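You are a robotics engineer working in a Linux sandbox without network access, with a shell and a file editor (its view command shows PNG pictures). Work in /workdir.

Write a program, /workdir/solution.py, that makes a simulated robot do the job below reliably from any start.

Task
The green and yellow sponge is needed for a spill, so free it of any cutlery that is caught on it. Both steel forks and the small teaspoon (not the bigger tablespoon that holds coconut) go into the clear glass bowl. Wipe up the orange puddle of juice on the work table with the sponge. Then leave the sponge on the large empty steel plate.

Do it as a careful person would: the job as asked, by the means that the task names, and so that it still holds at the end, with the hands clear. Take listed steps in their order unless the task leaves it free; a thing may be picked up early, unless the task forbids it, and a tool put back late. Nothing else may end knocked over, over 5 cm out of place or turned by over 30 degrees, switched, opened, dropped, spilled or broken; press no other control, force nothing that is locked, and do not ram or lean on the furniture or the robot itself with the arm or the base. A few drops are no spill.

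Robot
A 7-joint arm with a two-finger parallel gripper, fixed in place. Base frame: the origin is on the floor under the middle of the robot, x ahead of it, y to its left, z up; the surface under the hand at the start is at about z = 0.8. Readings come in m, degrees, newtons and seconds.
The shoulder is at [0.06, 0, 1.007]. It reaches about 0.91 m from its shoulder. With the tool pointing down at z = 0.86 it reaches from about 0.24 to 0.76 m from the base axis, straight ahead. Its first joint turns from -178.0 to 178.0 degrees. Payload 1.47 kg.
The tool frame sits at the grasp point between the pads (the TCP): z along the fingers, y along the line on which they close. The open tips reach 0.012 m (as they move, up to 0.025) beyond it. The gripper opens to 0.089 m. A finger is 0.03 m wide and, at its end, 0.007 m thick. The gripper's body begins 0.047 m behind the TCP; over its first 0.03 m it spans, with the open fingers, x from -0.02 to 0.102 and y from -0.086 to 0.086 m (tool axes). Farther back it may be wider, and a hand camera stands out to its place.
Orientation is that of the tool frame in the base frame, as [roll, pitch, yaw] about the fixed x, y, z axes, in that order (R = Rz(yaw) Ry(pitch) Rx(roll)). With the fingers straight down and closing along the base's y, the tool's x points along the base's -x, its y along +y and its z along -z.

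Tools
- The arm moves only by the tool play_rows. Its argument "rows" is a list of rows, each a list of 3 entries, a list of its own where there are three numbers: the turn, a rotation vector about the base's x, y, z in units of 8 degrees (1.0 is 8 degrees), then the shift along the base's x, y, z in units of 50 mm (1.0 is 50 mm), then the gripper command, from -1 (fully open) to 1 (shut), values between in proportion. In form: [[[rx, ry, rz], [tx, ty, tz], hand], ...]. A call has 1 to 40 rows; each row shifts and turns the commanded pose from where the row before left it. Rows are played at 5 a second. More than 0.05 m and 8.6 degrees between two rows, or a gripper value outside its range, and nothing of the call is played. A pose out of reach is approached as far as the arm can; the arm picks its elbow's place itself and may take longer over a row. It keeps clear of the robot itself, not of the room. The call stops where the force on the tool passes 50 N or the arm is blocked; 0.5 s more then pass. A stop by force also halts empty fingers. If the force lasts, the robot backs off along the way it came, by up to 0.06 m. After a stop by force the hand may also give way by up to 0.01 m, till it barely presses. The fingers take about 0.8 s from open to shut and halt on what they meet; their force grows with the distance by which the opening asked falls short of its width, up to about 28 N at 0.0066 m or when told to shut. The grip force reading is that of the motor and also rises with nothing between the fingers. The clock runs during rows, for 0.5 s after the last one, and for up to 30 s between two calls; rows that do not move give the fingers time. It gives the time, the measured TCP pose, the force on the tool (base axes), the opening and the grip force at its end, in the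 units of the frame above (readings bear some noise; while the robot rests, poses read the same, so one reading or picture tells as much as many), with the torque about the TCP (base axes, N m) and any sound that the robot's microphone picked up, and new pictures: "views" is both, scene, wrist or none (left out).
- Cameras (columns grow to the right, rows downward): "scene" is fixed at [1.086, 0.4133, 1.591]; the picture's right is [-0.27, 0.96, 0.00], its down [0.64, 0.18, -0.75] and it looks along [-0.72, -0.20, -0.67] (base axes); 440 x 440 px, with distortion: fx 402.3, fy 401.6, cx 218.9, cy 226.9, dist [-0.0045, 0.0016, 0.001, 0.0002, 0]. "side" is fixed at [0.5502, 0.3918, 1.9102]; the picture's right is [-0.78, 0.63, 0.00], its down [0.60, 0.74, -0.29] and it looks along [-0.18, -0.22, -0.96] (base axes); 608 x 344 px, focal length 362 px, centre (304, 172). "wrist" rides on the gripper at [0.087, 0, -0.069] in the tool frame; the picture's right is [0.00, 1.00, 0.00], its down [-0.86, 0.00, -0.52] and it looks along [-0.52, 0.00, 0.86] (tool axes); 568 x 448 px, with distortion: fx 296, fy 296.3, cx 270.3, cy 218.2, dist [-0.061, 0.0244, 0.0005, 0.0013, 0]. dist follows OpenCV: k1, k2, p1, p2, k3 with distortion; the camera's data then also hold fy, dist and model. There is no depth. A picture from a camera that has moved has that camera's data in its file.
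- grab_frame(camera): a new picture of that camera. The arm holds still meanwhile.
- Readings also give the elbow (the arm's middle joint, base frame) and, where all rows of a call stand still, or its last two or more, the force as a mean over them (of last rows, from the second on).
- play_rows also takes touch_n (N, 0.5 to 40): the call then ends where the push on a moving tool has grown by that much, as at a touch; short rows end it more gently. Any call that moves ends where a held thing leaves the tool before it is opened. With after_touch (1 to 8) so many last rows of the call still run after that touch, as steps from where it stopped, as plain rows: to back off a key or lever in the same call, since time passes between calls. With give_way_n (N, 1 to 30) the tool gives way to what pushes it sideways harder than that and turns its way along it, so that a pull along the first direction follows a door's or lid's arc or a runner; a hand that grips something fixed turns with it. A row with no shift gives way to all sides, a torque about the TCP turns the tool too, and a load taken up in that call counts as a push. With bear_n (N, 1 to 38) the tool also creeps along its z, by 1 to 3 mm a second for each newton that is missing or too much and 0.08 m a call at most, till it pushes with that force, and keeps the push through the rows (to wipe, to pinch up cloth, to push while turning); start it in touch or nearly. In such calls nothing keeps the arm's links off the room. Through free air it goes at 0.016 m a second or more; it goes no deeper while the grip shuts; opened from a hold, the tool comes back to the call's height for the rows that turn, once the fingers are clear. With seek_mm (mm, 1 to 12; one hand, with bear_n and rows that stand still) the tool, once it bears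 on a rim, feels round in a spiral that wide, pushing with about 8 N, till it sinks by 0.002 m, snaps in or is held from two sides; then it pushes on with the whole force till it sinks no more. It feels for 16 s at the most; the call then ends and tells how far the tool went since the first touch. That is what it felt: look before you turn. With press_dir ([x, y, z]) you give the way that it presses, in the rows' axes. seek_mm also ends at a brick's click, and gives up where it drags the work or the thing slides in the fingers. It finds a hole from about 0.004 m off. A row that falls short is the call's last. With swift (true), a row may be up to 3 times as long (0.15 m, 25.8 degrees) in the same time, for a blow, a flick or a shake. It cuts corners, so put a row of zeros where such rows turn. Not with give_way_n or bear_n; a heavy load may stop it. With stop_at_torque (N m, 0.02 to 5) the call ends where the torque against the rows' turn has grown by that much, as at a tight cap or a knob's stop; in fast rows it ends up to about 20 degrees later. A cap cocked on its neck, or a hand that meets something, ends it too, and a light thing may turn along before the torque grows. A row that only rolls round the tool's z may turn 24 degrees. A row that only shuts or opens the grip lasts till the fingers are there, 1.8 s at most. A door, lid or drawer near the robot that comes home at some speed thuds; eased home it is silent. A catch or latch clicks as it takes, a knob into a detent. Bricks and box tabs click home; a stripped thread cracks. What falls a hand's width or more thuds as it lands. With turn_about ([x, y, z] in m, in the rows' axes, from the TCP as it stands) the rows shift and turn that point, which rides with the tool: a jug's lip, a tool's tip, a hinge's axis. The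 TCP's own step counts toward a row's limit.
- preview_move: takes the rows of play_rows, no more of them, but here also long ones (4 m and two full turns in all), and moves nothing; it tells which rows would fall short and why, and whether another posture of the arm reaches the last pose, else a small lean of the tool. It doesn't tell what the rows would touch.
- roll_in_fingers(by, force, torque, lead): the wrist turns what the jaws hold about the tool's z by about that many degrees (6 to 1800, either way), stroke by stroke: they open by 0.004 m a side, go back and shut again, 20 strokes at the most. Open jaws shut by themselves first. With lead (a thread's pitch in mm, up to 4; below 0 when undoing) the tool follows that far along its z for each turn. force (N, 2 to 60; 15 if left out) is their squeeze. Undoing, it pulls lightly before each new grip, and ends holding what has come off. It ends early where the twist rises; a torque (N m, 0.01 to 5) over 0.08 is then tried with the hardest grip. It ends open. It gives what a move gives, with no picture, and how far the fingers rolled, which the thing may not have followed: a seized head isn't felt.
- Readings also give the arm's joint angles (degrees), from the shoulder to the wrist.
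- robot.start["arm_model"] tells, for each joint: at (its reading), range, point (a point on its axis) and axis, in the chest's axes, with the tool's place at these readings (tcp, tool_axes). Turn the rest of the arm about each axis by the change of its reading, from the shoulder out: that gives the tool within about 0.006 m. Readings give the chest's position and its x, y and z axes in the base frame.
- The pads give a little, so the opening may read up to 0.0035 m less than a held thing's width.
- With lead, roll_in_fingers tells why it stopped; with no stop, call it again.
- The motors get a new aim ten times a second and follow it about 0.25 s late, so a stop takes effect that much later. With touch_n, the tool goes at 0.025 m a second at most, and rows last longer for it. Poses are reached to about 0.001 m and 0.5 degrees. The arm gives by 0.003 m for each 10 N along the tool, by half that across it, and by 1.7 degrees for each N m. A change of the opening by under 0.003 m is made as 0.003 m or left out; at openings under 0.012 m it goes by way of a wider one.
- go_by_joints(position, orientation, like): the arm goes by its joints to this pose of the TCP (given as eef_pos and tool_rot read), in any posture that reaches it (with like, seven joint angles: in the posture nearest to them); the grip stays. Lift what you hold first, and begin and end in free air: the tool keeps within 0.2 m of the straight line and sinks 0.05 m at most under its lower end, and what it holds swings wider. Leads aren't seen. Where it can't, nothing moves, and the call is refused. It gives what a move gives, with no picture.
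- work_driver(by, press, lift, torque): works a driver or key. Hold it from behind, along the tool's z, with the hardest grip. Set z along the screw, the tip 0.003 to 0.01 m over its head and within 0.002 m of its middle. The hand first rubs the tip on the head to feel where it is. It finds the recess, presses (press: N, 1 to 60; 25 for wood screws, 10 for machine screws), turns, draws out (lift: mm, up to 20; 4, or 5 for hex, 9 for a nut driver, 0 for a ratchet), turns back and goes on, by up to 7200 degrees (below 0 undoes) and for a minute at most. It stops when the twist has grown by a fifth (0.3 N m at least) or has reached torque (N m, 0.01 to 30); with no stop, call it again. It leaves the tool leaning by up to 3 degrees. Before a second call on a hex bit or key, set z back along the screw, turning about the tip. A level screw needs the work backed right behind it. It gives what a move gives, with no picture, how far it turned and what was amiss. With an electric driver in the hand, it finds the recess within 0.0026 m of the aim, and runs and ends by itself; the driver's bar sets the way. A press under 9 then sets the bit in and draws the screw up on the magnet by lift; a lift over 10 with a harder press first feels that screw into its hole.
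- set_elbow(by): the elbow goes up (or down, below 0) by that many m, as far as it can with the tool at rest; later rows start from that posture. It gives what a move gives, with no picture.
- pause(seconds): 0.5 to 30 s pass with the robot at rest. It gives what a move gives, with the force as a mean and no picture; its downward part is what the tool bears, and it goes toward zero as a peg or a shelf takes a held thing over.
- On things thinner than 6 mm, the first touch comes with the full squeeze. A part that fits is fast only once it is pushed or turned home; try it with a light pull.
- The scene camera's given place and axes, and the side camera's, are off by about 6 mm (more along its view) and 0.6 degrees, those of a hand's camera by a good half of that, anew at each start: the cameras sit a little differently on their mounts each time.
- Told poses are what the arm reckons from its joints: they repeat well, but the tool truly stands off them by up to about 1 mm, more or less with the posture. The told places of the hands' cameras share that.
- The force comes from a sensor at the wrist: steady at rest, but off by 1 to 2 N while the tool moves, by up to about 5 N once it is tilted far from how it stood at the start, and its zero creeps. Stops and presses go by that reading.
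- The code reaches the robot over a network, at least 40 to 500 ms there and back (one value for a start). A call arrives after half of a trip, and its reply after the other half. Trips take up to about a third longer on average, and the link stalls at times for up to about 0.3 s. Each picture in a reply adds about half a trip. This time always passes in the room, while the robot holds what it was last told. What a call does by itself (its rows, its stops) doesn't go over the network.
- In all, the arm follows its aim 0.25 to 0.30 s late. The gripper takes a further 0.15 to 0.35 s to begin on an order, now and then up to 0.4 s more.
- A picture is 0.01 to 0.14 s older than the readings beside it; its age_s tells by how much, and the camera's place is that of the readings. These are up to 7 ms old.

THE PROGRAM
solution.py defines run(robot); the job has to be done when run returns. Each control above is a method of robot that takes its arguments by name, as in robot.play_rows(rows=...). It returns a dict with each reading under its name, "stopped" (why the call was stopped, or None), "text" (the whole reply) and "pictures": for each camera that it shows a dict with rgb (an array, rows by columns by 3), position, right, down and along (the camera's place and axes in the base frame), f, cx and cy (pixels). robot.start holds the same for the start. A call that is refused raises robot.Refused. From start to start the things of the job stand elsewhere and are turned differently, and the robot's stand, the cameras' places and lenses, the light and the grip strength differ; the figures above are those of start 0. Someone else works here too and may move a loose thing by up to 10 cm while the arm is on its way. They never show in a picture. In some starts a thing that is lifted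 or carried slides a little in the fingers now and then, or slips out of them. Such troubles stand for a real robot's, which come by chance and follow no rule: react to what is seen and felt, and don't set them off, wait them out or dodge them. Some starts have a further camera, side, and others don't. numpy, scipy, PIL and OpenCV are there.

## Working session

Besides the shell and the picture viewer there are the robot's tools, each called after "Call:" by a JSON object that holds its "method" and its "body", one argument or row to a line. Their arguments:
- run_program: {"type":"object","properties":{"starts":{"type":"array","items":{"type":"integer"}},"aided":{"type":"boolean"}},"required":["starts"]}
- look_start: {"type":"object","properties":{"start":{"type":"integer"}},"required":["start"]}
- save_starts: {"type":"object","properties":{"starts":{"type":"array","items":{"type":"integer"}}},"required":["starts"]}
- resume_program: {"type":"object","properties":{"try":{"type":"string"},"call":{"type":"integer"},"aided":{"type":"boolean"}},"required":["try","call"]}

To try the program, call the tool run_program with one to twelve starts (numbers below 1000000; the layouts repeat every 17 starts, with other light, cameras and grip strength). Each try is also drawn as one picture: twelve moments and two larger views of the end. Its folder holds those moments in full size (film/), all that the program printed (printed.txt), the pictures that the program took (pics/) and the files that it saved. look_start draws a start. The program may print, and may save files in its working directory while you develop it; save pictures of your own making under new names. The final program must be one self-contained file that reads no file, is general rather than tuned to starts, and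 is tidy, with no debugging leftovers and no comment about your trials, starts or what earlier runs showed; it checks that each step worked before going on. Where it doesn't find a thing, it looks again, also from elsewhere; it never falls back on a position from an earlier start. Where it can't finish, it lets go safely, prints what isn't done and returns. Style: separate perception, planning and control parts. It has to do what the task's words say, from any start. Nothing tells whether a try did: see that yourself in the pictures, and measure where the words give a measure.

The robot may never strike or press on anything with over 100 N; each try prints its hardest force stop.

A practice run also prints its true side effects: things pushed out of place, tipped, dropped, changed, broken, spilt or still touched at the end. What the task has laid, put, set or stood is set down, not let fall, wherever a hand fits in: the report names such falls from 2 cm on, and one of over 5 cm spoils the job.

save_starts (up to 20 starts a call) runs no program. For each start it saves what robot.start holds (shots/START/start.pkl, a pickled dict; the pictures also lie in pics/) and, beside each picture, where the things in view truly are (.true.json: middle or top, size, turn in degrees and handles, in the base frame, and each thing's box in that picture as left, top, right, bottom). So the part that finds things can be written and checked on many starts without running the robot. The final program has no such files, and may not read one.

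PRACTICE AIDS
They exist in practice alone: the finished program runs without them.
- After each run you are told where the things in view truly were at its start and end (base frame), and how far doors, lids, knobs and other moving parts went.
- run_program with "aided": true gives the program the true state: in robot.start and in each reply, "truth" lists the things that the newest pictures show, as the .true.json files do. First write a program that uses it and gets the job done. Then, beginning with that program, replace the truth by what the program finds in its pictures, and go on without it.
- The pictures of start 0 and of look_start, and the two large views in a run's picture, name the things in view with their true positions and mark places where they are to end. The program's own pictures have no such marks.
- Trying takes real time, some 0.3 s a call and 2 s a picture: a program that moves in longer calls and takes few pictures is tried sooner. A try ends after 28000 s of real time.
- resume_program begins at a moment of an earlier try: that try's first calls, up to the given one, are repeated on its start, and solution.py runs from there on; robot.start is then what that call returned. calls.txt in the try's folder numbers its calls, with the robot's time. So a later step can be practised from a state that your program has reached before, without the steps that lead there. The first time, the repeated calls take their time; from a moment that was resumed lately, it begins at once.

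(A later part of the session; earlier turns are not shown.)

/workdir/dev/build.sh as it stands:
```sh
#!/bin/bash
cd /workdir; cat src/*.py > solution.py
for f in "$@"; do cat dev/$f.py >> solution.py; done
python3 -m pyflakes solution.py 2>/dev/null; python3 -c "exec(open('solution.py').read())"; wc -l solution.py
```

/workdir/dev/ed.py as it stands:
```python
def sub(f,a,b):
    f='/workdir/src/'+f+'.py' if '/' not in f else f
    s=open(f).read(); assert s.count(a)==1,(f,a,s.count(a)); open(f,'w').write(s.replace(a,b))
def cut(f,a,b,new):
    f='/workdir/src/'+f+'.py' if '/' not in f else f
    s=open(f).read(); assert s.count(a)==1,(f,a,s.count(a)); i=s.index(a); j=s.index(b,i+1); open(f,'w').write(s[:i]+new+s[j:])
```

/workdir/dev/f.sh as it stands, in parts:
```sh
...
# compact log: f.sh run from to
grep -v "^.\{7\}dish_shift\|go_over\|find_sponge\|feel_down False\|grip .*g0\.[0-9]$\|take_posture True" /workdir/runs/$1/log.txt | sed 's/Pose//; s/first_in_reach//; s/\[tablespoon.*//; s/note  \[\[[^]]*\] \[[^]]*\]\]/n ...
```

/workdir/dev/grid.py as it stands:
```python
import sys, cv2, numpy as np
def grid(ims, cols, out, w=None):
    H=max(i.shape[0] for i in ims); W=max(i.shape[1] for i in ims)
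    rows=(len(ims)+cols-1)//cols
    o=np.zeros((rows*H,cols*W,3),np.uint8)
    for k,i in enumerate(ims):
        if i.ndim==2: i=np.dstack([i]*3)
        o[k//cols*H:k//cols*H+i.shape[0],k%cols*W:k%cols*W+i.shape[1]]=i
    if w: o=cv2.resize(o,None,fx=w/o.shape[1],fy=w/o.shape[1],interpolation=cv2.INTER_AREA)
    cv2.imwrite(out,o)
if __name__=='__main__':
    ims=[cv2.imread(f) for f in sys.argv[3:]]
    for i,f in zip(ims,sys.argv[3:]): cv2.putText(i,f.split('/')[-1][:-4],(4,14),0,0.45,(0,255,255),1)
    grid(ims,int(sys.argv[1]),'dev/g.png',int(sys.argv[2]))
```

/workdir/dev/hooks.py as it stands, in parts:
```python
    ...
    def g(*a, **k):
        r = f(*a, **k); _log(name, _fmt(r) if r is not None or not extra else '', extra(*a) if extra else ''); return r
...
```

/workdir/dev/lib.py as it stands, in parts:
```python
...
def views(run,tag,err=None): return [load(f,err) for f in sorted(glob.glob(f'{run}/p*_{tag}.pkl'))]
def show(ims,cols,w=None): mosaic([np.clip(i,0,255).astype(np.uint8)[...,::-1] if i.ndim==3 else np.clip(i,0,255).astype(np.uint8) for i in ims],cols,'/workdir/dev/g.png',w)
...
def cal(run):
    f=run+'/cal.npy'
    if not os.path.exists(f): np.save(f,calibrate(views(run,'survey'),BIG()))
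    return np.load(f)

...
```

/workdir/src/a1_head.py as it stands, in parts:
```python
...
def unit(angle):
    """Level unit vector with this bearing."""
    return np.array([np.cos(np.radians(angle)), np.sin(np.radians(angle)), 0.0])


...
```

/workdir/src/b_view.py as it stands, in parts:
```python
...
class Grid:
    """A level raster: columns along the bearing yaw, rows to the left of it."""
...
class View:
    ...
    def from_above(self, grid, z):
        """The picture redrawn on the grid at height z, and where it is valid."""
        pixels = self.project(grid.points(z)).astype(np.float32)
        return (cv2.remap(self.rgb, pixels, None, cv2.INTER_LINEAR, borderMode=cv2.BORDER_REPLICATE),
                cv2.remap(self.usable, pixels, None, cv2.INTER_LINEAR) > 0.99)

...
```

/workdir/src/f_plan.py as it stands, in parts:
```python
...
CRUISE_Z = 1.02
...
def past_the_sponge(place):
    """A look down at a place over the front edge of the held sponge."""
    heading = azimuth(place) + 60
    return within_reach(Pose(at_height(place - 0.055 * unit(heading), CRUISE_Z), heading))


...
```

Call:
{"method": "run_program", "body": {
  "starts": [23,7,10,11,12],
  "aided": true
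}}

```text
start 23: the program ran to its end; ended at 355 s after 146 calls; force stops 0; side effects: none; picture: runs/011_start23/film.png
truly, at the start (base frame, m): fork middle [0.364, 0.333, 0.838], turned -45.0 degrees; glass mixing bowl middle [0.651, 0.071, 0.844], turned -145.0 degrees; teaspoon middle [0.34, 0.303, 0.838], turned -45.0 degrees; fork middle [0.635, 0.289, 0.811], turned -47.0 degrees; sponge middle [0.347, 0.318, 0.816]; draining plate middle [0.404, 0.511, 0.809], turned -138.0 degrees; lid latch middle [0.614, 0.451, 0.904], slid to 0.0 (shut 0.0, open 0.009); grinder jar middle [0.665, 0.399, 0.856], turned -45.0 degrees; jar spindle middle [0.681, 0.383, 0.831], turned to -0.0 degrees (shut 0.0, open 360.0)
truly, at the end (base frame, m): fork middle [0.687, 0.086, 0.859], turned -154.0 degrees; glass mixing bowl middle [0.651, 0.071, 0.844], turned -145.0 degrees; teaspoon middle [0.652, 0.051, 0.834], turned 115.0 degrees; fork middle [0.675, 0.046, 0.866], turned 161.0 degrees; sponge middle [0.405, 0.512, 0.82]; draining plate middle [0.404, 0.511, 0.809], turned -138.0 degrees; lid latch middle [0.614, 0.451, 0.904], slid to 0.0 (shut 0.0, open 0.009); grinder jar lid middle [0.53, 0.672, 0.823], turned -45.0 degrees; grinder jar middle [0.665, 0.399, 0.856], turned -45.0 degrees; jar spindle middle [0.681, 0.383, 0.831], turned to -0.0 degrees (shut 0.0, open 360.0)
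truly, parts that move: lid latch slides from 0 (shut) to 9 (open) mm: 0 at the start, 0 to 0 on the way, 0 at the end; jar spindle turns from 0 (shut) to 360 (open) degrees: -0 at the start, -0 to -0 on the way, -0 at the end; pulse button slides from 0 (shut) to 4 (open) mm: -0 at the start, -0 to -0 on the way, -0 at the end; speed dial turns from 0 (shut) to 135 (open) degrees: 0 at the start, 0 to 0 on the way, 0 at the end; kitchen scale tare button slides from 0 (shut) to 2 (open) mm: -0 at the start, -0 to -0 on the way, -0 at the end

start 7: the program ran to its end; ended at 299 s after 143 calls; force stops 0; side effects: none; picture: runs/011_start7/film.png
truly, at the start (base frame, m): fork middle [0.393, -0.023, 0.838], turned -90.0 degrees; glass mixing bowl middle [0.408, -0.423, 0.844], turned 157.0 degrees; teaspoon middle [0.355, -0.026, 0.838], turned -90.0 degrees; fork middle [0.561, 0.075, 0.811], turned -159.0 degrees; sponge middle [0.37, -0.02, 0.816]; draining plate middle [0.549, 0.282, 0.809], turned 105.0 degrees; lid latch middle [0.653, -0.115, 0.904], slid to 0.0 (shut 0.0, open 0.009)
truly, at the end (base frame, m): fork middle [0.433, -0.452, 0.858], turned 130.0 degrees; glass mixing bowl middle [0.408, -0.423, 0.844], turned 157.0 degrees; teaspoon middle [0.389, -0.4, 0.838], turned -10.0 degrees; fork middle [0.409, -0.388, 0.864], turned -113.0 degrees; sponge middle [0.548, 0.282, 0.82]; draining plate middle [0.549, 0.282, 0.809], turned 105.0 degrees; kitchen scale tare button middle [0.517, 0.455, 0.819], slid to -0.0 (shut 0.0, open 0.002); pulse button middle [0.74, 0.231, 0.874], slid to -0.0 (shut 0.0, open 0.004); speed dial middle [0.735, 0.285, 0.868], turned to 0.0 degrees (shut 0.0, open 135.0); kitchen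 scale middle [0.6, 0.515, 0.809], turned -87.0 degrees; grinder jar lid middle [0.75, 0.1, 0.823], turned -90.0 degrees; drive coupler middle [0.84, 0.27, 0.954], turned to -0.0 degrees (shut 0.0, open 360.0); mixer grinder middle [0.838, 0.27, 0.876], turned -90.0 degrees; lid latch middle [0.653, -0.115, 0.904], slid to 0.0 (shut 0.0, open 0.009)
truly, parts that move: lid latch slides from 0 (shut) to 9 (open) mm: 0 at the start, 0 to 0 on the way, 0 at the end; kitchen scale tare button slides from 0 (shut) to 2 (open) mm: -0 at the start, -0 to -0 on the way, -0 at the end; speed dial turns from 0 (shut) to 135 (open) degrees: 0 at the start, 0 to 0 on the way, 0 at the end; pulse button slides from 0 (shut) to 4 (open) mm: -0 at the start, -0 to -0 on the way, -0 at the end; drive coupler turns from 0 (shut) to 360 (open) degrees: -0 at the start, -0 to -0 on the way, -0 at the end; jar spindle turns from 0 (shut) to 360 (open) degrees: -0 at the start, -0 to -0 on the way, -0 at the end

start 10: the program ran to its end; ended at 296 s after 142 calls; force stops 0; side effects: none; picture: runs/011_start10/film.png
truly, at the start (base frame, m): fork middle [0.393, -0.022, 0.838], turned -90.0 degrees; glass mixing bowl middle [0.305, -0.284, 0.844], turned -24.0 degrees; teaspoon middle [0.355, -0.026, 0.838], turned -90.0 degrees; fork middle [0.509, -0.016, 0.811], turned -114.0 degrees; sponge middle [0.37, -0.02, 0.816]; draining plate middle [0.527, 0.223, 0.809], turned 91.0 degrees; lid latch middle [0.653, -0.115, 0.904], slid to 0.0 (shut 0.0, open 0.009); grinder jar middle [0.652, -0.188, 0.856], turned -90.0 degrees; jar spindle middle [0.652, -0.211, 0.831], turned to -0.0 degrees (shut 0.0, open 360.0)
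truly, at the end (base frame, m): fork middle [0.339, -0.304, 0.859], turned 152.0 degrees; glass mixing bowl middle [0.305, -0.284, 0.844], turned -24.0 degrees; teaspoon middle [0.286, -0.293, 0.834], turned 50.0 degrees; fork middle [0.294, -0.314, 0.865], turned 91.0 degrees; sponge middle [0.526, 0.223, 0.82]; draining plate middle [0.527, 0.223, 0.809], turned 91.0 degrees; speed dial middle [0.735, 0.285, 0.868], turned to 0.0 degrees (shut 0.0, open 135.0); kitchen scale tare button middle [0.517, 0.456, 0.819], slid to -0.0 (shut 0.0, open 0.002); lid latch middle [0.653, -0.115, 0.904], slid to 0.0 (shut 0.0, open 0.009); grinder jar lid middle [0.75, 0.1, 0.823], turned -90.0 degrees; kitchen scale middle [0.6, 0.515, 0.809], turned -87.0 degrees; mixer grinder middle [0.838, 0.27, 0.876], turned -90.0 degrees
truly, parts that move: lid latch slides from 0 (shut) to 9 (open) mm: 0 at the start, 0 to 0 on the way, 0 at the end; jar spindle turns from 0 (shut) to 360 (open) degrees: -0 at the start, -0 to -0 on the way, -0 at the end; pulse button slides from 0 (shut) to 4 (open) mm: -0 at the start, -0 to -0 on the way, -0 at the end; speed dial turns from 0 (shut) to 135 (open) degrees: 0 at the start, 0 to 0 on the way, 0 at the end; drive coupler turns from 0 (shut) to 360 (open) degrees: -0 at the start, -0 to -0 on the way, -0 at the end; kitchen scale tare button slides from 0 (shut) to 2 (open) mm: -0 at the start, -0 to -0 on the way, -0 at the end

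start 11: the program ran to its end; ended at 347 s after 142 calls; force stops 0; side effects: none; picture: runs/011_start11/film.png
truly, at the start (base frame, m): fork middle [0.329, 0.297, 0.838], turned -45.0 degrees; glass mixing bowl middle [0.621, 0.054, 0.844], turned 176.0 degrees; teaspoon middle [0.304, 0.268, 0.838], turned -45.0 degrees; fork middle [0.495, 0.447, 0.811], turned 30.0 degrees; sponge middle [0.311, 0.283, 0.816]; draining plate middle [0.201, 0.605, 0.809], turned -134.0 degrees; kitchen scale tare button middle [0.078, 0.723, 0.819], slid to -0.0 (shut 0.0, open 0.002); speed dial middle [0.353, 0.757, 0.868], turned to 0.0 degrees (shut 0.0, open 135.0); kitchen scale middle [0.095, 0.824, 0.809], turned -42.0 degrees
truly, at the end (base frame, m): fork middle [0.643, 0.022, 0.858], turned 125.0 degrees; glass mixing bowl middle [0.621, 0.054, 0.844], turned 176.0 degrees; teaspoon middle [0.61, 0.081, 0.838], turned -112.0 degrees; fork middle [0.601, 0.093, 0.862], turned -37.0 degrees; sponge middle [0.2, 0.599, 0.82]; draining plate middle [0.201, 0.605, 0.809], turned -134.0 degrees; kitchen scale tare button middle [0.078, 0.723, 0.819], slid to -0.0 (shut 0.0, open 0.002); pulse button middle [0.395, 0.722, 0.874], slid to -0.0 (shut 0.0, open 0.004); speed dial middle [0.353, 0.757, 0.868], turned to 0.0 degrees (shut 0.0, open 135.0); kitchen scale middle [0.095, 0.824, 0.809], turned -42.0 degrees; grinder jar lid middle [0.495, 0.637, 0.823], turned -45.0 degrees; drive coupler middle [0.438, 0.82, 0.954], turned to -0.0 degrees (shut 0.0, open 360.0); mixer grinder middle [0.437, 0.819, 0.876], turned -45.0 degrees; lid latch middle [0.578, 0.416, 0.904], slid to 0.0 (shut 0.0, open 0.009)
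truly, parts that move: kitchen scale tare button slides from 0 (shut) to 2 (open) mm: -0 at the start, -0 to -0 on the way, -0 at the end; speed dial turns from 0 (shut) to 135 (open) degrees: 0 at the start, 0 to 0 on the way, 0 at the end; drive coupler turns from 0 (shut) to 360 (open) degrees: -0 at the start, -0 to -0 on the way, -0 at the end; lid latch slides from 0 (shut) to 9 (open) mm: 0 at the start, 0 to 0 on the way, 0 at the end; pulse button slides from 0 (shut) to 4 (open) mm: -0 at the start, -0 to -0 on the way, -0 at the end; jar spindle turns from 0 (shut) to 360 (open) degrees: -0 at the start, -0 to -0 on the way, -0 at the end

start 12: the program ran to its end; ended at 321 s after 146 calls; force stops 0; side effects: none; picture: runs/011_start12/film.png
truly, at the start (base frame, m): fork middle [0.329, 0.297, 0.838], turned -45.0 degrees; glass mixing bowl middle [0.629, -0.039, 0.844], turned -71.0 degrees; teaspoon middle [0.304, 0.268, 0.838], turned -45.0 degrees; fork middle [0.432, 0.448, 0.811], turned 119.0 degrees; sponge middle [0.311, 0.283, 0.816]; draining plate middle [0.276, 0.669, 0.809], turned -44.0 degrees; lid latch middle [0.578, 0.416, 0.904], slid to 0.0 (shut 0.0, open 0.009)
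truly, at the end (base frame, m): fork middle [0.668, -0.043, 0.859], turned 176.0 degrees; glass mixing bowl middle [0.629, -0.039, 0.844], turned -71.0 degrees; teaspoon middle [0.607, -0.03, 0.837], turned -55.0 degrees; fork middle [0.612, -0.067, 0.863], turned 74.0 degrees; sponge middle [0.271, 0.648, 0.82]; draining plate middle [0.276, 0.669, 0.809], turned -44.0 degrees; pulse button middle [0.395, 0.722, 0.874], slid to -0.0 (shut 0.0, open 0.004); speed dial middle [0.353, 0.757, 0.868], turned to 0.0 degrees (shut 0.0, open 135.0); kitchen scale tare button middle [0.078, 0.723, 0.819], slid to -0.0 (shut 0.0, open 0.002); drive coupler middle [0.438, 0.82, 0.954], turned to -0.0 degrees (shut 0.0, open 360.0); grinder jar lid middle [0.495, 0.637, 0.823], turned -45.0 degrees; mixer grinder middle [0.437, 0.819, 0.876], turned -45.0 degrees; kitchen scale middle [0.095, 0.824, 0.809], turned -42.0 degrees; lid latch middle [0.578, 0.416, 0.904], slid to 0.0 (shut 0.0, open 0.009)
truly, parts that move: lid latch slides from 0 (shut) to 9 (open) mm: 0 at the start, 0 to 0 on the way, 0 at the end; jar spindle turns from 0 (shut) to 360 (open) degrees: -0 at the start, -0 to -0 on the way, -0 at the end; speed dial turns from 0 (shut) to 135 (open) degrees: 0 at the start, 0 to 0 on the way, 0 at the end; drive coupler turns from 0 (shut) to 360 (open) degrees: -0 at the start, -0 to -0 on the way, -0 at the end; kitchen scale tare button slides from 0 (shut) to 2 (open) mm: -0 at the start, -0 to -0 on the way, -0 at the end; pulse button slides from 0 (shut) to 4 (open) mm: -0 at the start, -0 to -0 on the way, -0 at the end
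```

```bash
cd /workdir && cat > dev/wipes.py <<'EOF'
exec(open('dev/lib.py').read())
top,bot=[],[]
for run in sys.argv[1:]:
    vs=views(run,'wipejuice',cal(run)); p=vs[0].tool[0]; g=Grid(p.place+0.055*unit(p.heading),(0.15,0.15),0.0007)
    top.append(vs[0].from_above(g,0.8)[0]); bot.append(vs[-1].from_above(g,0.8)[0])
show(top+bot,len(top))
EOF
python3 dev/wipes.py runs/010_* runs/011_*; for r in runs/011_*; do echo $r $(grep -h "juice_left\|Pinch\|END" $r/log.txt | sed 's/.*first_in_reach Pinch//; s/.*juice_left/J/; s/.*END cpu//; s/[a-z]*=//g') $(grep find_in_bowl $r/log.txt | sed 's/.*find_in_bowl //; s/ \[.*//'); done
```

```text
runs/011_start10 (-0.003, 180, 0, 0) (-0.003, 180, 0, 0) (-0.003, 180, 0, 0) J arr(0) 73.365976047 lowest elbow [1.1551, 235.3] fork(0.37 teaspoon(0.68 fork(0.53
runs/011_start11 (-0.003, 180, 0, 0) (-0.003, 180, 0, 0) (-0.016, 180, 0, 0) J arr(0) 70.036047265 lowest elbow [1.168, 135.5] fork(0.52 teaspoon(0.56 fork(0.31
runs/011_start12 (-0.003, 180, 0, 0) (-0.003, 180, 0, 0) (-0.003, 180, 0, 0) J arr(0) 75.250155141 lowest elbow [1.1479, 312.8] fork(0.39 None fork(0.58
runs/011_start23 (-0.003, 180, 0, 0) (-0.003, 180, 0, 0) (-0.003, 180, 22, -9) J arr(0) 74.258568735 lowest elbow [1.1859, 227.3] fork(0.35 teaspoon(0.90 fork(0.51
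runs/011_start7 (-0.003, 180, 0, 0) (-0.003, 180, 0, 0) (-0.003, 180, 0, 0) J arr(0) 67.909383589 lowest elbow [1.134, 117.5] fork(0.40 teaspoon(1.01 fork(0.41
```

View /workdir/dev/g.png

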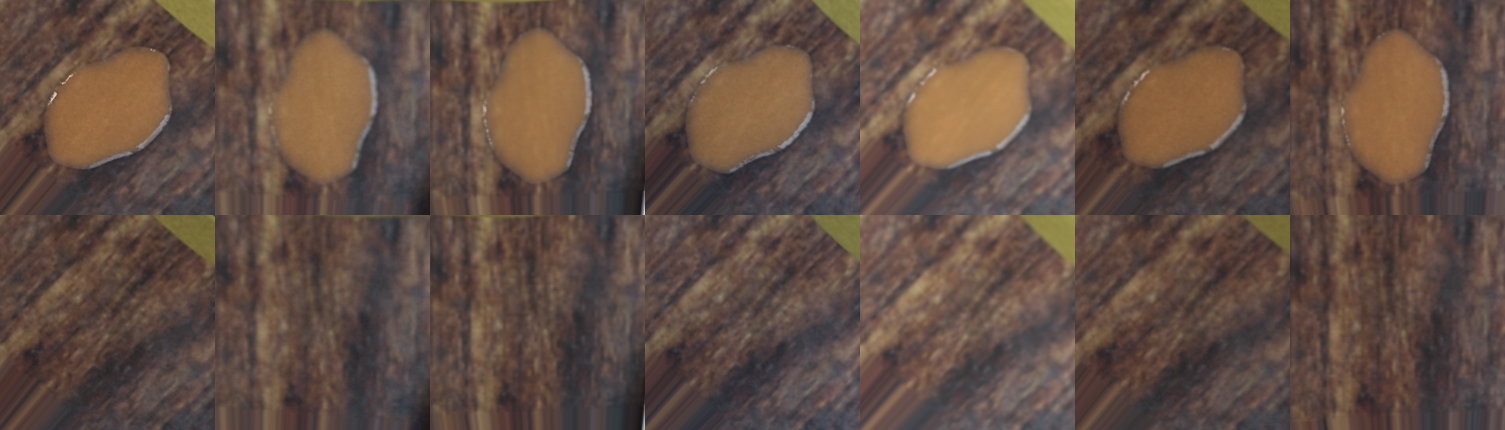

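```bash
cd /workdir && python3 - <<'EOF'
exec(open('/workdir/dev/ed.py').read())
sub('f_plan',"place - 0.055 * unit(heading), CRUISE_Z","place - 0.045 * unit(heading), CRUISE_Z")
EOF
sed -i 's/0.055\*unit/0.045*unit/' dev/wipes.py; dev/build.sh hooks
```

```text
1626 solution.py
```

Call:
{"method": "run_program", "body": {
  "starts": [13,14,15,16,17,20,21],
  "aided": true
}}

```text
start 13: the program ran to its end; ended at 337 s after 191 calls; force stops 0; side effects: sponge is still touched; sponge was laid on the spill, not wiped over it; picture: runs/012_start13/film.png
truly, at the start (base frame, m): fork middle [0.329, 0.297, 0.838], turned -45.0 degrees; glass mixing bowl middle [0.452, 0.049, 0.844], turned 65.0 degrees; teaspoon middle [0.305, 0.268, 0.838], turned -45.0 degrees; fork middle [0.393, 0.413, 0.811], turned -48.0 degrees; sponge middle [0.311, 0.283, 0.816]; draining plate middle [0.25, 0.668, 0.809], turned 128.0 degrees; kitchen scale tare button middle [0.079, 0.723, 0.819], slid to -0.0 (shut 0.0, open 0.002)
truly, at the end (base frame, m): fork middle [0.519, 0.07, 0.86], turned -179.0 degrees; glass mixing bowl middle [0.477, 0.078, 0.844], turned 44.0 degrees; teaspoon middle [0.47, 0.061, 0.833], turned 68.0 degrees; fork middle [0.477, 0.044, 0.864], turned 108.0 degrees; sponge middle [0.031, 0.323, 1.016]; draining plate middle [0.25, 0.668, 0.809], turned 128.0 degrees
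truly, parts that move: kitchen scale tare button slides from 0 (shut) to 2 (open) mm: -0 at the start, -0 to -0 on the way, -0 at the end; pulse button slides from 0 (shut) to 4 (open) mm: -0 at the start, -0 to -0 on the way, -0 at the end; speed dial turns from 0 (shut) to 135 (open) degrees: 0 at the start, 0 to 0 on the way, 0 at the end; drive coupler turns from 0 (shut) to 360 (open) degrees: -0 at the start, -0 to -0 on the way, -0 at the end; lid latch slides from 0 (shut) to 9 (open) mm: 0 at the start, 0 to 0 on the way, 0 at the end; jar spindle turns from 0 (shut) to 360 (open) degrees: -0 at the start, -0 to -0 on the way, -0 at the end
setback t=255 pic30: the arm fell short of a pose
setback t=286 pic33: the sponge has been moved
setback t=300 pic36: the sponge has been moved
setback t=302 pic36: the arm was stopped: stopped in row 1: the arm was blocked (forearm on something
setback t=307 pic36: the arm fell short of a pose
setback t=308 pic36: the arm fell short of a pose
setback t=309 pic36: the arm fell short of a pose
setback t=310 pic36: the arm fell short of a pose
setback t=311 pic36: the arm fell short of a pose
setback t=312 pic36: the arm fell short of a pose
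setback t=312 pic36: the arm fell short of a pose
setback t=313 pic36: the arm fell short of a pose
setback t=314 pic36: the arm fell short of a pose
setback t=315 pic36: the arm fell short of a pose
Not done: wipe up the juice (the arm fell short of a pose).
setback t=320 pic37: the sponge has been moved
setback t=326 pic37: the arm fell short of a pose
setback t=327 pic37: the arm fell short of a pose
setback t=328 pic37: the arm fell short of a pose
setback t=329 pic37: the arm fell short of a pose
setback t=330 pic37: the arm fell short of a pose
setback t=330 pic37: the arm fell short of a pose
setback t=331 pic37: the arm fell short of a pose
setback t=332 pic37: the arm fell short of a pose
setback t=333 pic37: the arm fell short of a pose
setback t=334 pic37: the arm fell short of a pose
setback t=335 pic37: the arm fell short of a pose
setback t=336 pic37: the arm fell short of a pose
setback t=337 pic37: the arm fell short of a pose
Not done: leave the sponge on the plate (the arm fell short of a pose).

start 14: the program ran to its end; ended at 391 s after 160 calls; force stops 0; side effects: none; picture: runs/012_start14/film.png
truly, at the start (base frame, m): fork middle [0.393, -0.023, 0.838], turned -90.0 degrees; glass mixing bowl middle [0.309, -0.444, 0.844], turned -128.0 degrees; teaspoon middle [0.355, -0.026, 0.838], turned -90.0 degrees; fork middle [0.502, 0.027, 0.811], turned 83.0 degrees; sponge middle [0.37, -0.02, 0.816]; draining plate middle [0.57, 0.25, 0.809], turned -90.0 degrees; lid latch middle [0.653, -0.115, 0.904], slid to 0.0 (shut 0.0, open 0.009); grinder jar middle [0.652, -0.188, 0.856], turned -90.0 degrees; jar spindle middle [0.652, -0.211, 0.831], turned to -0.0 degrees (shut 0.0, open 360.0)
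truly, at the end (base frame, m): fork middle [0.323, -0.482, 0.859], turned 120.0 degrees; glass mixing bowl middle [0.309, -0.444, 0.844], turned -128.0 degrees; teaspoon middle [0.289, -0.442, 0.834], turned 13.0 degrees; fork middle [0.28, -0.46, 0.865], turned 54.0 degrees; sponge middle [0.569, 0.247, 0.82]; draining plate middle [0.57, 0.25, 0.809], turned -90.0 degrees; pulse button middle [0.74, 0.231, 0.874], slid to -0.0 (shut 0.0, open 0.004); speed dial middle [0.735, 0.285, 0.868], turned to 0.0 degrees (shut 0.0, open 135.0); kitchen scale tare button middle [0.517, 0.455, 0.819], slid to -0.0 (shut 0.0, open 0.002); grinder jar lid middle [0.75, 0.1, 0.823], turned -90.0 degrees; lid latch middle [0.653, -0.115, 0.904], slid to 0.0 (shut 0.0, open 0.009); mixer grinder middle [0.838, 0.27, 0.876], turned -90.0 degrees; kitchen scale middle [0.6, 0.515, 0.809], turned -87.0 degrees
truly, parts that move: lid latch slides from 0 (shut) to 9 (open) mm: 0 at the start, 0 to 0 on the way, 0 at the end; jar spindle turns from 0 (shut) to 360 (open) degrees: -0 at the start, -0 to -0 on the way, -0 at the end; pulse button slides from 0 (shut) to 4 (open) mm: -0 at the start, -0 to -0 on the way, -0 at the end; speed dial turns from 0 (shut) to 135 (open) degrees: 0 at the start, 0 to 0 on the way, 0 at the end; drive coupler turns from 0 (shut) to 360 (open) degrees: -0 at the start, -0 to -0 on the way, -0 at the end; kitchen scale tare button slides from 0 (shut) to 2 (open) mm: -0 at the start, -0 to -0 on the way, -0 at the end
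setback t=212 pic23: the fork has been moved

start 15: the program ran to its end; ended at 338 s after 143 calls; force stops 0; side effects: none; picture: runs/012_start15/film.png
truly, at the start (base frame, m): fork middle [0.329, 0.297, 0.838], turned -45.0 degrees; glass mixing bowl middle [0.509, 0.013, 0.844], turned 40.0 degrees; teaspoon middle [0.305, 0.268, 0.838], turned -45.0 degrees; fork middle [0.429, 0.33, 0.811], turned 111.0 degrees; sponge middle [0.311, 0.283, 0.816]; draining plate middle [0.246, 0.59, 0.809], turned -150.0 degrees
truly, at the end (base frame, m): fork middle [0.548, 0.016, 0.859], turned -177.0 degrees; glass mixing bowl middle [0.509, 0.013, 0.844], turned 40.0 degrees; teaspoon middle [0.481, 0.005, 0.838], turned 58.0 degrees; fork middle [0.492, 0.042, 0.862], turned -79.0 degrees; sponge middle [0.246, 0.589, 0.82]; draining plate middle [0.246, 0.59, 0.809], turned -150.0 degrees; speed dial middle [0.354, 0.757, 0.868], turned to 0.0 degrees (shut 0.0, open 135.0); kitchen scale tare button middle [0.079, 0.723, 0.819], slid to -0.0 (shut 0.0, open 0.002); grinder jar lid middle [0.495, 0.636, 0.823], turned -45.0 degrees; lid latch middle [0.578, 0.416, 0.904], slid to 0.0 (shut 0.0, open 0.009); drive coupler middle [0.438, 0.82, 0.954], turned to -0.0 degrees (shut 0.0, open 360.0); kitchen scale middle [0.095, 0.824, 0.809], turned -42.0 degrees; mixer grinder middle [0.437, 0.819, 0.876], turned -45.0 degrees
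truly, parts that move: kitchen scale tare button slides from 0 (shut) to 2 (open) mm: -0 at the start, -0 to -0 on the way, -0 at the end; speed dial turns from 0 (shut) to 135 (open) degrees: 0 at the start, 0 to 0 on the way, 0 at the end; drive coupler turns from 0 (shut) to 360 (open) degrees: -0 at the start, -0 to -0 on the way, -0 at the end; lid latch slides from 0 (shut) to 9 (open) mm: 0 at the start, 0 to 0 on the way, 0 at the end; pulse button slides from 0 (shut) to 4 (open) mm: -0 at the start, -0 to -0 on the way, -0 at the end; jar spindle turns from 0 (shut) to 360 (open) degrees: -0 at the start, -0 to -0 on the way, -0 at the end

start 16: the program ran to its end; ended at 313 s after 143 calls; force stops 0; side effects: none; picture: runs/012_start16/film.png
truly, at the start (base frame, m): fork middle [0.293, 0.333, 0.838], turned -45.0 degrees; glass mixing bowl middle [0.617, 0.024, 0.844], turned 74.0 degrees; teaspoon middle [0.269, 0.303, 0.838], turned -45.0 degrees; fork middle [0.364, 0.47, 0.811], turned 62.0 degrees; sponge middle [0.276, 0.318, 0.816]; draining plate middle [0.184, 0.667, 0.809], turned 141.0 degrees
truly, at the end (base frame, m): fork middle [0.656, 0.023, 0.859], turned -176.0 degrees; glass mixing bowl middle [0.617, 0.024, 0.844], turned 74.0 degrees; teaspoon middle [0.599, 0.012, 0.834], turned 59.0 degrees; fork middle [0.629, 0.061, 0.864], turned -141.0 degrees; sponge middle [0.185, 0.661, 0.82]; draining plate middle [0.184, 0.667, 0.809], turned 141.0 degrees; kitchen scale tare button middle [0.043, 0.758, 0.819], slid to -0.0 (shut 0.0, open 0.002); pulse button middle [0.36, 0.758, 0.874], slid to -0.0 (shut 0.0, open 0.004); speed dial middle [0.318, 0.792, 0.868], turned to 0.0 degrees (shut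 0.0, open 135.0); drive coupler middle [0.403, 0.856, 0.954], turned to -0.0 degrees (shut 0.0, open 360.0); grinder jar lid middle [0.459, 0.672, 0.823], turned -45.0 degrees; kitchen scale middle [0.06, 0.859, 0.809], turned -42.0 degrees; mixer grinder middle [0.401, 0.855, 0.876], turned -45.0 degrees; lid latch middle [0.543, 0.451, 0.904], slid to 0.0 (shut 0.0, open 0.009)
truly, parts that move: lid latch slides from 0 (shut) to 9 (open) mm: 0 at the start, 0 to 0 on the way, 0 at the end; jar spindle turns from 0 (shut) to 360 (open) degrees: -0 at the start, -0 to -0 on the way, -0 at the end; kitchen scale tare button slides from 0 (shut) to 2 (open) mm: -0 at the start, -0 to -0 on the way, -0 at the end; pulse button slides from 0 (shut) to 4 (open) mm: -0 at the start, -0 to -0 on the way, -0 at the end; speed dial turns from 0 (shut) to 135 (open) degrees: 0 at the start, 0 to 0 on the way, 0 at the end; drive coupler turns from 0 (shut) to 360 (open) degrees: -0 at the start, -0 to -0 on the way, -0 at the end

start 17: the program ran to its end; ended at 315 s after 143 calls; force stops 0; side effects: none; picture: runs/012_start17/film.png
truly, at the start (base frame, m): fork middle [0.364, 0.262, 0.838], turned -45.0 degrees; glass mixing bowl middle [0.563, -0.045, 0.844], turned -107.0 degrees; teaspoon middle [0.34, 0.232, 0.838], turned -45.0 degrees; fork middle [0.403, 0.431, 0.811], turned -119.0 degrees; sponge middle [0.347, 0.247, 0.816]; draining plate middle [0.297, 0.58, 0.809], turned -45.0 degrees; lid latch middle [0.614, 0.381, 0.904], slid to 0.0 (shut 0.0, open 0.009)
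truly, at the end (base frame, m): fork middle [0.601, -0.048, 0.859], turned 175.0 degrees; glass mixing bowl middle [0.563, -0.045, 0.844], turned -107.0 degrees; teaspoon middle [0.534, -0.045, 0.838], turned 42.0 degrees; fork middle [0.55, -0.012, 0.862], turned -90.0 degrees; sponge middle [0.297, 0.576, 0.82]; draining plate middle [0.297, 0.58, 0.809], turned -45.0 degrees; pulse button middle [0.43, 0.687, 0.874], slid to -0.0 (shut 0.0, open 0.004); speed dial middle [0.389, 0.721, 0.868], turned to 0.0 degrees (shut 0.0, open 135.0); kitchen scale tare button middle [0.114, 0.688, 0.819], slid to -0.0 (shut 0.0, open 0.002); grinder jar lid middle [0.53, 0.601, 0.823], turned -45.0 degrees; drive coupler middle [0.473, 0.785, 0.954], turned to -0.0 degrees (shut 0.0, open 360.0); lid latch middle [0.614, 0.381, 0.904], slid to 0.0 (shut 0.0, open 0.009); mixer grinder middle [0.472, 0.784, 0.876], turned -45.0 degrees; kitchen scale middle [0.131, 0.788, 0.809], turned -42.0 degrees
truly, parts that move: lid latch slides from 0 (shut) to 9 (open) mm: 0 at the start, 0 to 0 on the way, 0 at the end; jar spindle turns from 0 (shut) to 360 (open) degrees: -0 at the start, -0 to -0 on the way, -0 at the end; pulse button slides from 0 (shut) to 4 (open) mm: -0 at the start, -0 to -0 on the way, -0 at the end; speed dial turns from 0 (shut) to 135 (open) degrees: 0 at the start, 0 to 0 on the way, 0 at the end; drive coupler turns from 0 (shut) to 360 (open) degrees: -0 at the start, -0 to -0 on the way, -0 at the end; kitchen scale tare button slides from 0 (shut) to 2 (open) mm: -0 at the start, -0 to -0 on the way, -0 at the end

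start 20: the program ran to its end; ended at 326 s after 142 calls; force stops 0; side effects: none; picture: runs/012_start20/film.png
truly, at the start (base frame, m): fork middle [0.364, 0.333, 0.838], turned -45.0 degrees; glass mixing bowl middle [0.606, 0.179, 0.844], turned 46.0 degrees; teaspoon middle [0.34, 0.303, 0.838], turned -45.0 degrees; fork middle [0.456, 0.261, 0.811], turned 46.0 degrees; sponge middle [0.347, 0.318, 0.816]; draining plate middle [0.297, 0.651, 0.809], turned -45.0 degrees; lid latch middle [0.614, 0.451, 0.904], slid to 0.0 (shut 0.0, open 0.009)
truly, at the end (base frame, m): fork middle [0.642, 0.193, 0.858], turned -162.0 degrees; glass mixing bowl middle [0.606, 0.179, 0.844], turned 46.0 degrees; teaspoon middle [0.586, 0.188, 0.834], turned -52.0 degrees; fork middle [0.604, 0.206, 0.864], turned -97.0 degrees; sponge middle [0.295, 0.648, 0.82]; draining plate middle [0.297, 0.651, 0.809], turned -45.0 degrees; pulse button middle [0.43, 0.758, 0.874], slid to -0.0 (shut 0.0, open 0.004); speed dial middle [0.389, 0.792, 0.868], turned to 0.0 degrees (shut 0.0, open 135.0); kitchen scale tare button middle [0.114, 0.758, 0.819], slid to -0.0 (shut 0.0, open 0.002); grinder jar lid middle [0.53, 0.672, 0.823], turned -45.0 degrees; drive coupler middle [0.473, 0.856, 0.954], turned to -0.0 degrees (shut 0.0, open 360.0); lid latch middle [0.614, 0.451, 0.904], slid to 0.0 (shut 0.0, open 0.009); mixer grinder middle [0.472, 0.855, 0.876], turned -45.0 degrees; kitchen scale middle [0.13, 0.859, 0.809], turned -42.0 degrees
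truly, parts that move: lid latch slides from 0 (shut) to 9 (open) mm: 0 at the start, 0 to 0 on the way, 0 at the end; jar spindle turns from 0 (shut) to 360 (open) degrees: -0 at the start, -0 to -0 on the way, -0 at the end; speed dial turns from 0 (shut) to 135 (open) degrees: 0 at the start, 0 to 0 on the way, 0 at the end; kitchen scale tare button slides from 0 (shut) to 2 (open) mm: -0 at the start, -0 to -0 on the way, -0 at the end; pulse button slides from 0 (shut) to 4 (open) mm: -0 at the start, -0 to -0 on the way, -0 at the end; drive coupler turns from 0 (shut) to 360 (open) degrees: -0 at the start, -0 to -0 on the way, -0 at the end

start 21: the program ran to its end; ended at 320 s after 147 calls; force stops 0; side effects: none; picture: runs/012_start21/film.png
truly, at the start (base frame, m): fork middle [0.364, 0.262, 0.838], turned -45.0 degrees; glass mixing bowl middle [0.636, 0.042, 0.844], turned -52.0 degrees; teaspoon middle [0.34, 0.232, 0.838], turned -45.0 degrees; fork middle [0.448, 0.16, 0.811], turned 85.0 degrees; sponge middle [0.347, 0.247, 0.816]; draining plate middle [0.297, 0.58, 0.809], turned -45.0 degrees; lid latch middle [0.614, 0.381, 0.904], slid to 0.0 (shut 0.0, open 0.009); grinder jar middle [0.665, 0.329, 0.856], turned -45.0 degrees; jar spindle middle [0.681, 0.312, 0.831], turned to -0.0 degrees (shut 0.0, open 360.0); coconut slice middle [0.744, 0.21, 0.806], turned -56.0 degrees
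truly, at the end (base frame, m): fork middle [0.676, 0.04, 0.859], turned -176.0 degrees; glass mixing bowl middle [0.635, 0.042, 0.844], turned -52.0 degrees; teaspoon middle [0.621, 0.027, 0.834], turned 72.0 degrees; fork middle [0.623, 0.008, 0.865], turned 103.0 degrees; sponge middle [0.296, 0.58, 0.82]; draining plate middle [0.297, 0.58, 0.809], turned -45.0 degrees; pulse button middle [0.43, 0.687, 0.874], slid to -0.0 (shut 0.0, open 0.004); speed dial middle [0.389, 0.721, 0.868], turned to 0.0 degrees (shut 0.0, open 135.0); kitchen scale tare button middle [0.114, 0.688, 0.819], slid to -0.0 (shut 0.0, open 0.002); grinder jar lid middle [0.53, 0.601, 0.823], turned -45.0 degrees; drive coupler middle [0.473, 0.785, 0.954], turned to -0.0 degrees (shut 0.0, open 360.0); lid latch middle [0.614, 0.381, 0.904], slid to 0.0 (shut 0.0, open 0.009); mixer grinder middle [0.472, 0.784, 0.876], turned -45.0 degrees; kitchen scale middle [0.131, 0.788, 0.809], turned -42.0 degrees
truly, parts that move: lid latch slides from 0 (shut) to 9 (open) mm: 0 at the start, 0 to 0 on the way, 0 at the end; jar spindle turns from 0 (shut) to 360 (open) degrees: -0 at the start, -0 to -0 on the way, -0 at the end; pulse button slides from 0 (shut) to 4 (open) mm: -0 at the start, -0 to -0 on the way, -0 at the end; speed dial turns from 0 (shut) to 135 (open) degrees: 0 at the start, 0 to 0 on the way, 0 at the end; drive coupler turns from 0 (shut) to 360 (open) degrees: -0 at the start, -0 to -0 on the way, -0 at the end; kitchen scale tare button slides from 0 (shut) to 2 (open) mm: -0 at the start, -0 to -0 on the way, -0 at the end
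```

```bash
cd /workdir && awk '$1>232 && $1<309' runs/012_start13/log.txt | sed 's/Pose//; s/\[tablespoon.*//; s/, /,/g' | cut -c1-200; python3 - <<'EOF'
import cv2
im=cv2.imread('/workdir/runs/012_start13/film.png'); cv2.imwrite('/workdir/dev/g.png',im[400:])
EOF
```

```text
 233.2    pic 28 takesponge spon[0.311,0.283,0.816]
 233.2 find_sponge Sponge([0.31,0.284,0.832] 134 1.00) 
 236.7 feel_down False ([0.31,0.284,0.834] h134 p-0 r-0) F[0.6,0.0,0.3] w0.0888 g0.1 goal z 0.834
 236.7    pic 29 takesponge spon[0.311,0.283,0.816]
 236.7 find_sponge Sponge([0.307,0.287,0.832] 134 1.00) 
 238.9 grip  ([0.311,0.284,0.836] h134 p-0 r-0) F[0.3,-0.3,4.1] w0.0476 g7.5
 244.2    pic 30 wipejuice spon[0.21,0.355,0.996]
 244.2 find_puddle arr(4408) 
 244.2 plan_wipe [([0.238,0.377,0.838] h148 p0 r0) Pose([0.141,0.438,0.838] h148 p0 r0) Pose([0.13,0.42,0.838] h148 p0 r0) Pose([0.227,0.36,0.838] h148 p0 r0) Pose([0.216,0.342,0.838] h148 p0 r0)] 
 245.6    elbow [0.242,-0.0481,1.2381] [150.6,-42.5,-65.2,117.7,-37.7,84.7,-51.3] ([0.238,0.378,1.021] h148 p0 r0)
 247.4    elbow [0.2608,-0.0321,1.2241] [156.0,-43.2,-83.9,132.7,-49.3,63.9,-46.4] ([0.238,0.377,0.872] h148 p-0 r0)
 252.0    elbow [0.2662,-0.021,1.2211] [159.6,-43.1,-90.4,134.2,-52.9,59.1,-45.4] ([0.238,0.378,0.839] h148 p-0 r-0)
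 252.0 feel_down True ([0.238,0.378,0.839] h148 p-0 r-0) F[0.3,-0.2,1.9] w0.0472 g6.6 goal z 0.826
 255.0 SETBACK the arm fell short of a pose ([0.17,0.424,0.836] h148 p-0 r-0) F[2.5,-1.7,3.5] w0.0472 g7.1
 255.0    elbow [0.2592,0.038,1.2248] [176.0,-41.1,-95.4,130.3,-51.1,57.8,-36.0] ([0.17,0.424,0.836] h148 p-0 r-0)
 257.2    elbow [0.2351,0.002,1.2481] [164.4,-38.4,-69.6,114.8,-36.2,82.3,-43.0] ([0.168,0.424,1.018] h148 p-0 r-0)
 267.9 feel_down True ([0.311,0.286,0.839] h134 p-0 r0) F[0.3,0.1,1.7] w0.0472 g6.4 goal z 0.820
 269.3 grip  ([0.311,0.284,0.838] h134 p0 r0) F[0.2,0.0,0.1] w0.0624 g1.0
 277.9    pic 31 lookaround spon[0.224,0.301,1.015]
 282.6    pic 32 lookaround spon[0.339,0.2,1.017]
 282.6 find_sponge Sponge([0.203,0.295,0.832] 0 0.47) 
 282.6 note  [[0.452,0.046,0.8] [0.248,0.666,0.8]] [] 
 286.4    pic 33 takesponge spon[0.252,0.222,1.016]
 286.4 find_sponge Sponge([0.244,0.181,0.832] 90 0.99) 
 286.4 SETBACK the sponge has been moved ([0.258,0.213,1.036] h124 p31 r-0) F[0.1,0.2,0.1] w0.0624 g0.5
 291.8    pic 34 lookaround spon[0.114,0.289,1.017]
 297.0    pic 35 lookaround spon[0.253,0.222,1.016]
 297.0 find_sponge Sponge([0.119,0.315,0.832] 0 0.72) 
 297.0 note  [[0.452,0.046,0.8] [0.248,0.666,0.8]] [] 
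 300.4    pic 36 takesponge spon[0.186,0.257,1.017]
 300.4 find_sponge Sponge([0.201,0.269,0.832] 0 1.00) 
 300.4 SETBACK the sponge has been moved ([0.195,0.25,1.036] h139 p31 r0) F[0.3,0.0,0.0] w0.0624 g1.1
 302.3 SETBACK the arm was stopped: stopped in row 1: the arm was blocked (forearm on something outside); the commanded pose is now the measured one ([0.195,0.25,1.037] h140 p32 r0) F[0.2,0.2,0.2] w0.
 302.3    elbow [0.3229,-0.1229,0.944] [147.9,-109.9,-42.7,138.9,-48.5,106.8,-22.1] ([0.195,0.25,1.037] h140 p32 r0)
 307.1 SETBACK the arm fell short of a pose ([0.02,0.328,1.037] h19 p31 r0) F[-0.1,0.0,0.2] w0.0624 g0.8
 307.1    elbow [0.2009,-0.013,1.2689] [162.7,-36.4,-33.6,134.2,-46.0,93.9,121.5] ([0.02,0.328,1.037] h19 p31 r0)
 307.1 take_posture False [162.7,-36.4,-33.6,134.2,-46.0,93.9,121.5]
 308.0 SETBACK the arm fell short of a pose ([0.02,0.329,1.037] h19 p31 r-0) F[-0.1,0.3,0.2] w0.0624 g0.7
 308.0    elbow [0.2009,-0.013,1.2689] [162.8,-36.3,-33.7,134.1,-46.0,93.9,121.4] ([0.02,0.329,1.037] h19 p31 r-0)
 308.0 take_posture False [162.8,-36.3,-33.7,134.1,-46.0,93.9,121.4]
 308.9 SETBACK the arm fell short of a pose ([0.02,0.328,1.037] h19 p31 r-0) F[0.1,0.1,0.3] w0.0624 g1.2
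 308.9    elbow [0.2009,-0.013,1.2689] [162.8,-36.3,-33.7,134.1,-46.0,93.9,121.4] ([0.02,0.328,1.037] h19 p31 r-0)
 308.9 take_posture False [162.8,-36.3,-33.7,134.1,-46.0,93.9,121.4]
```

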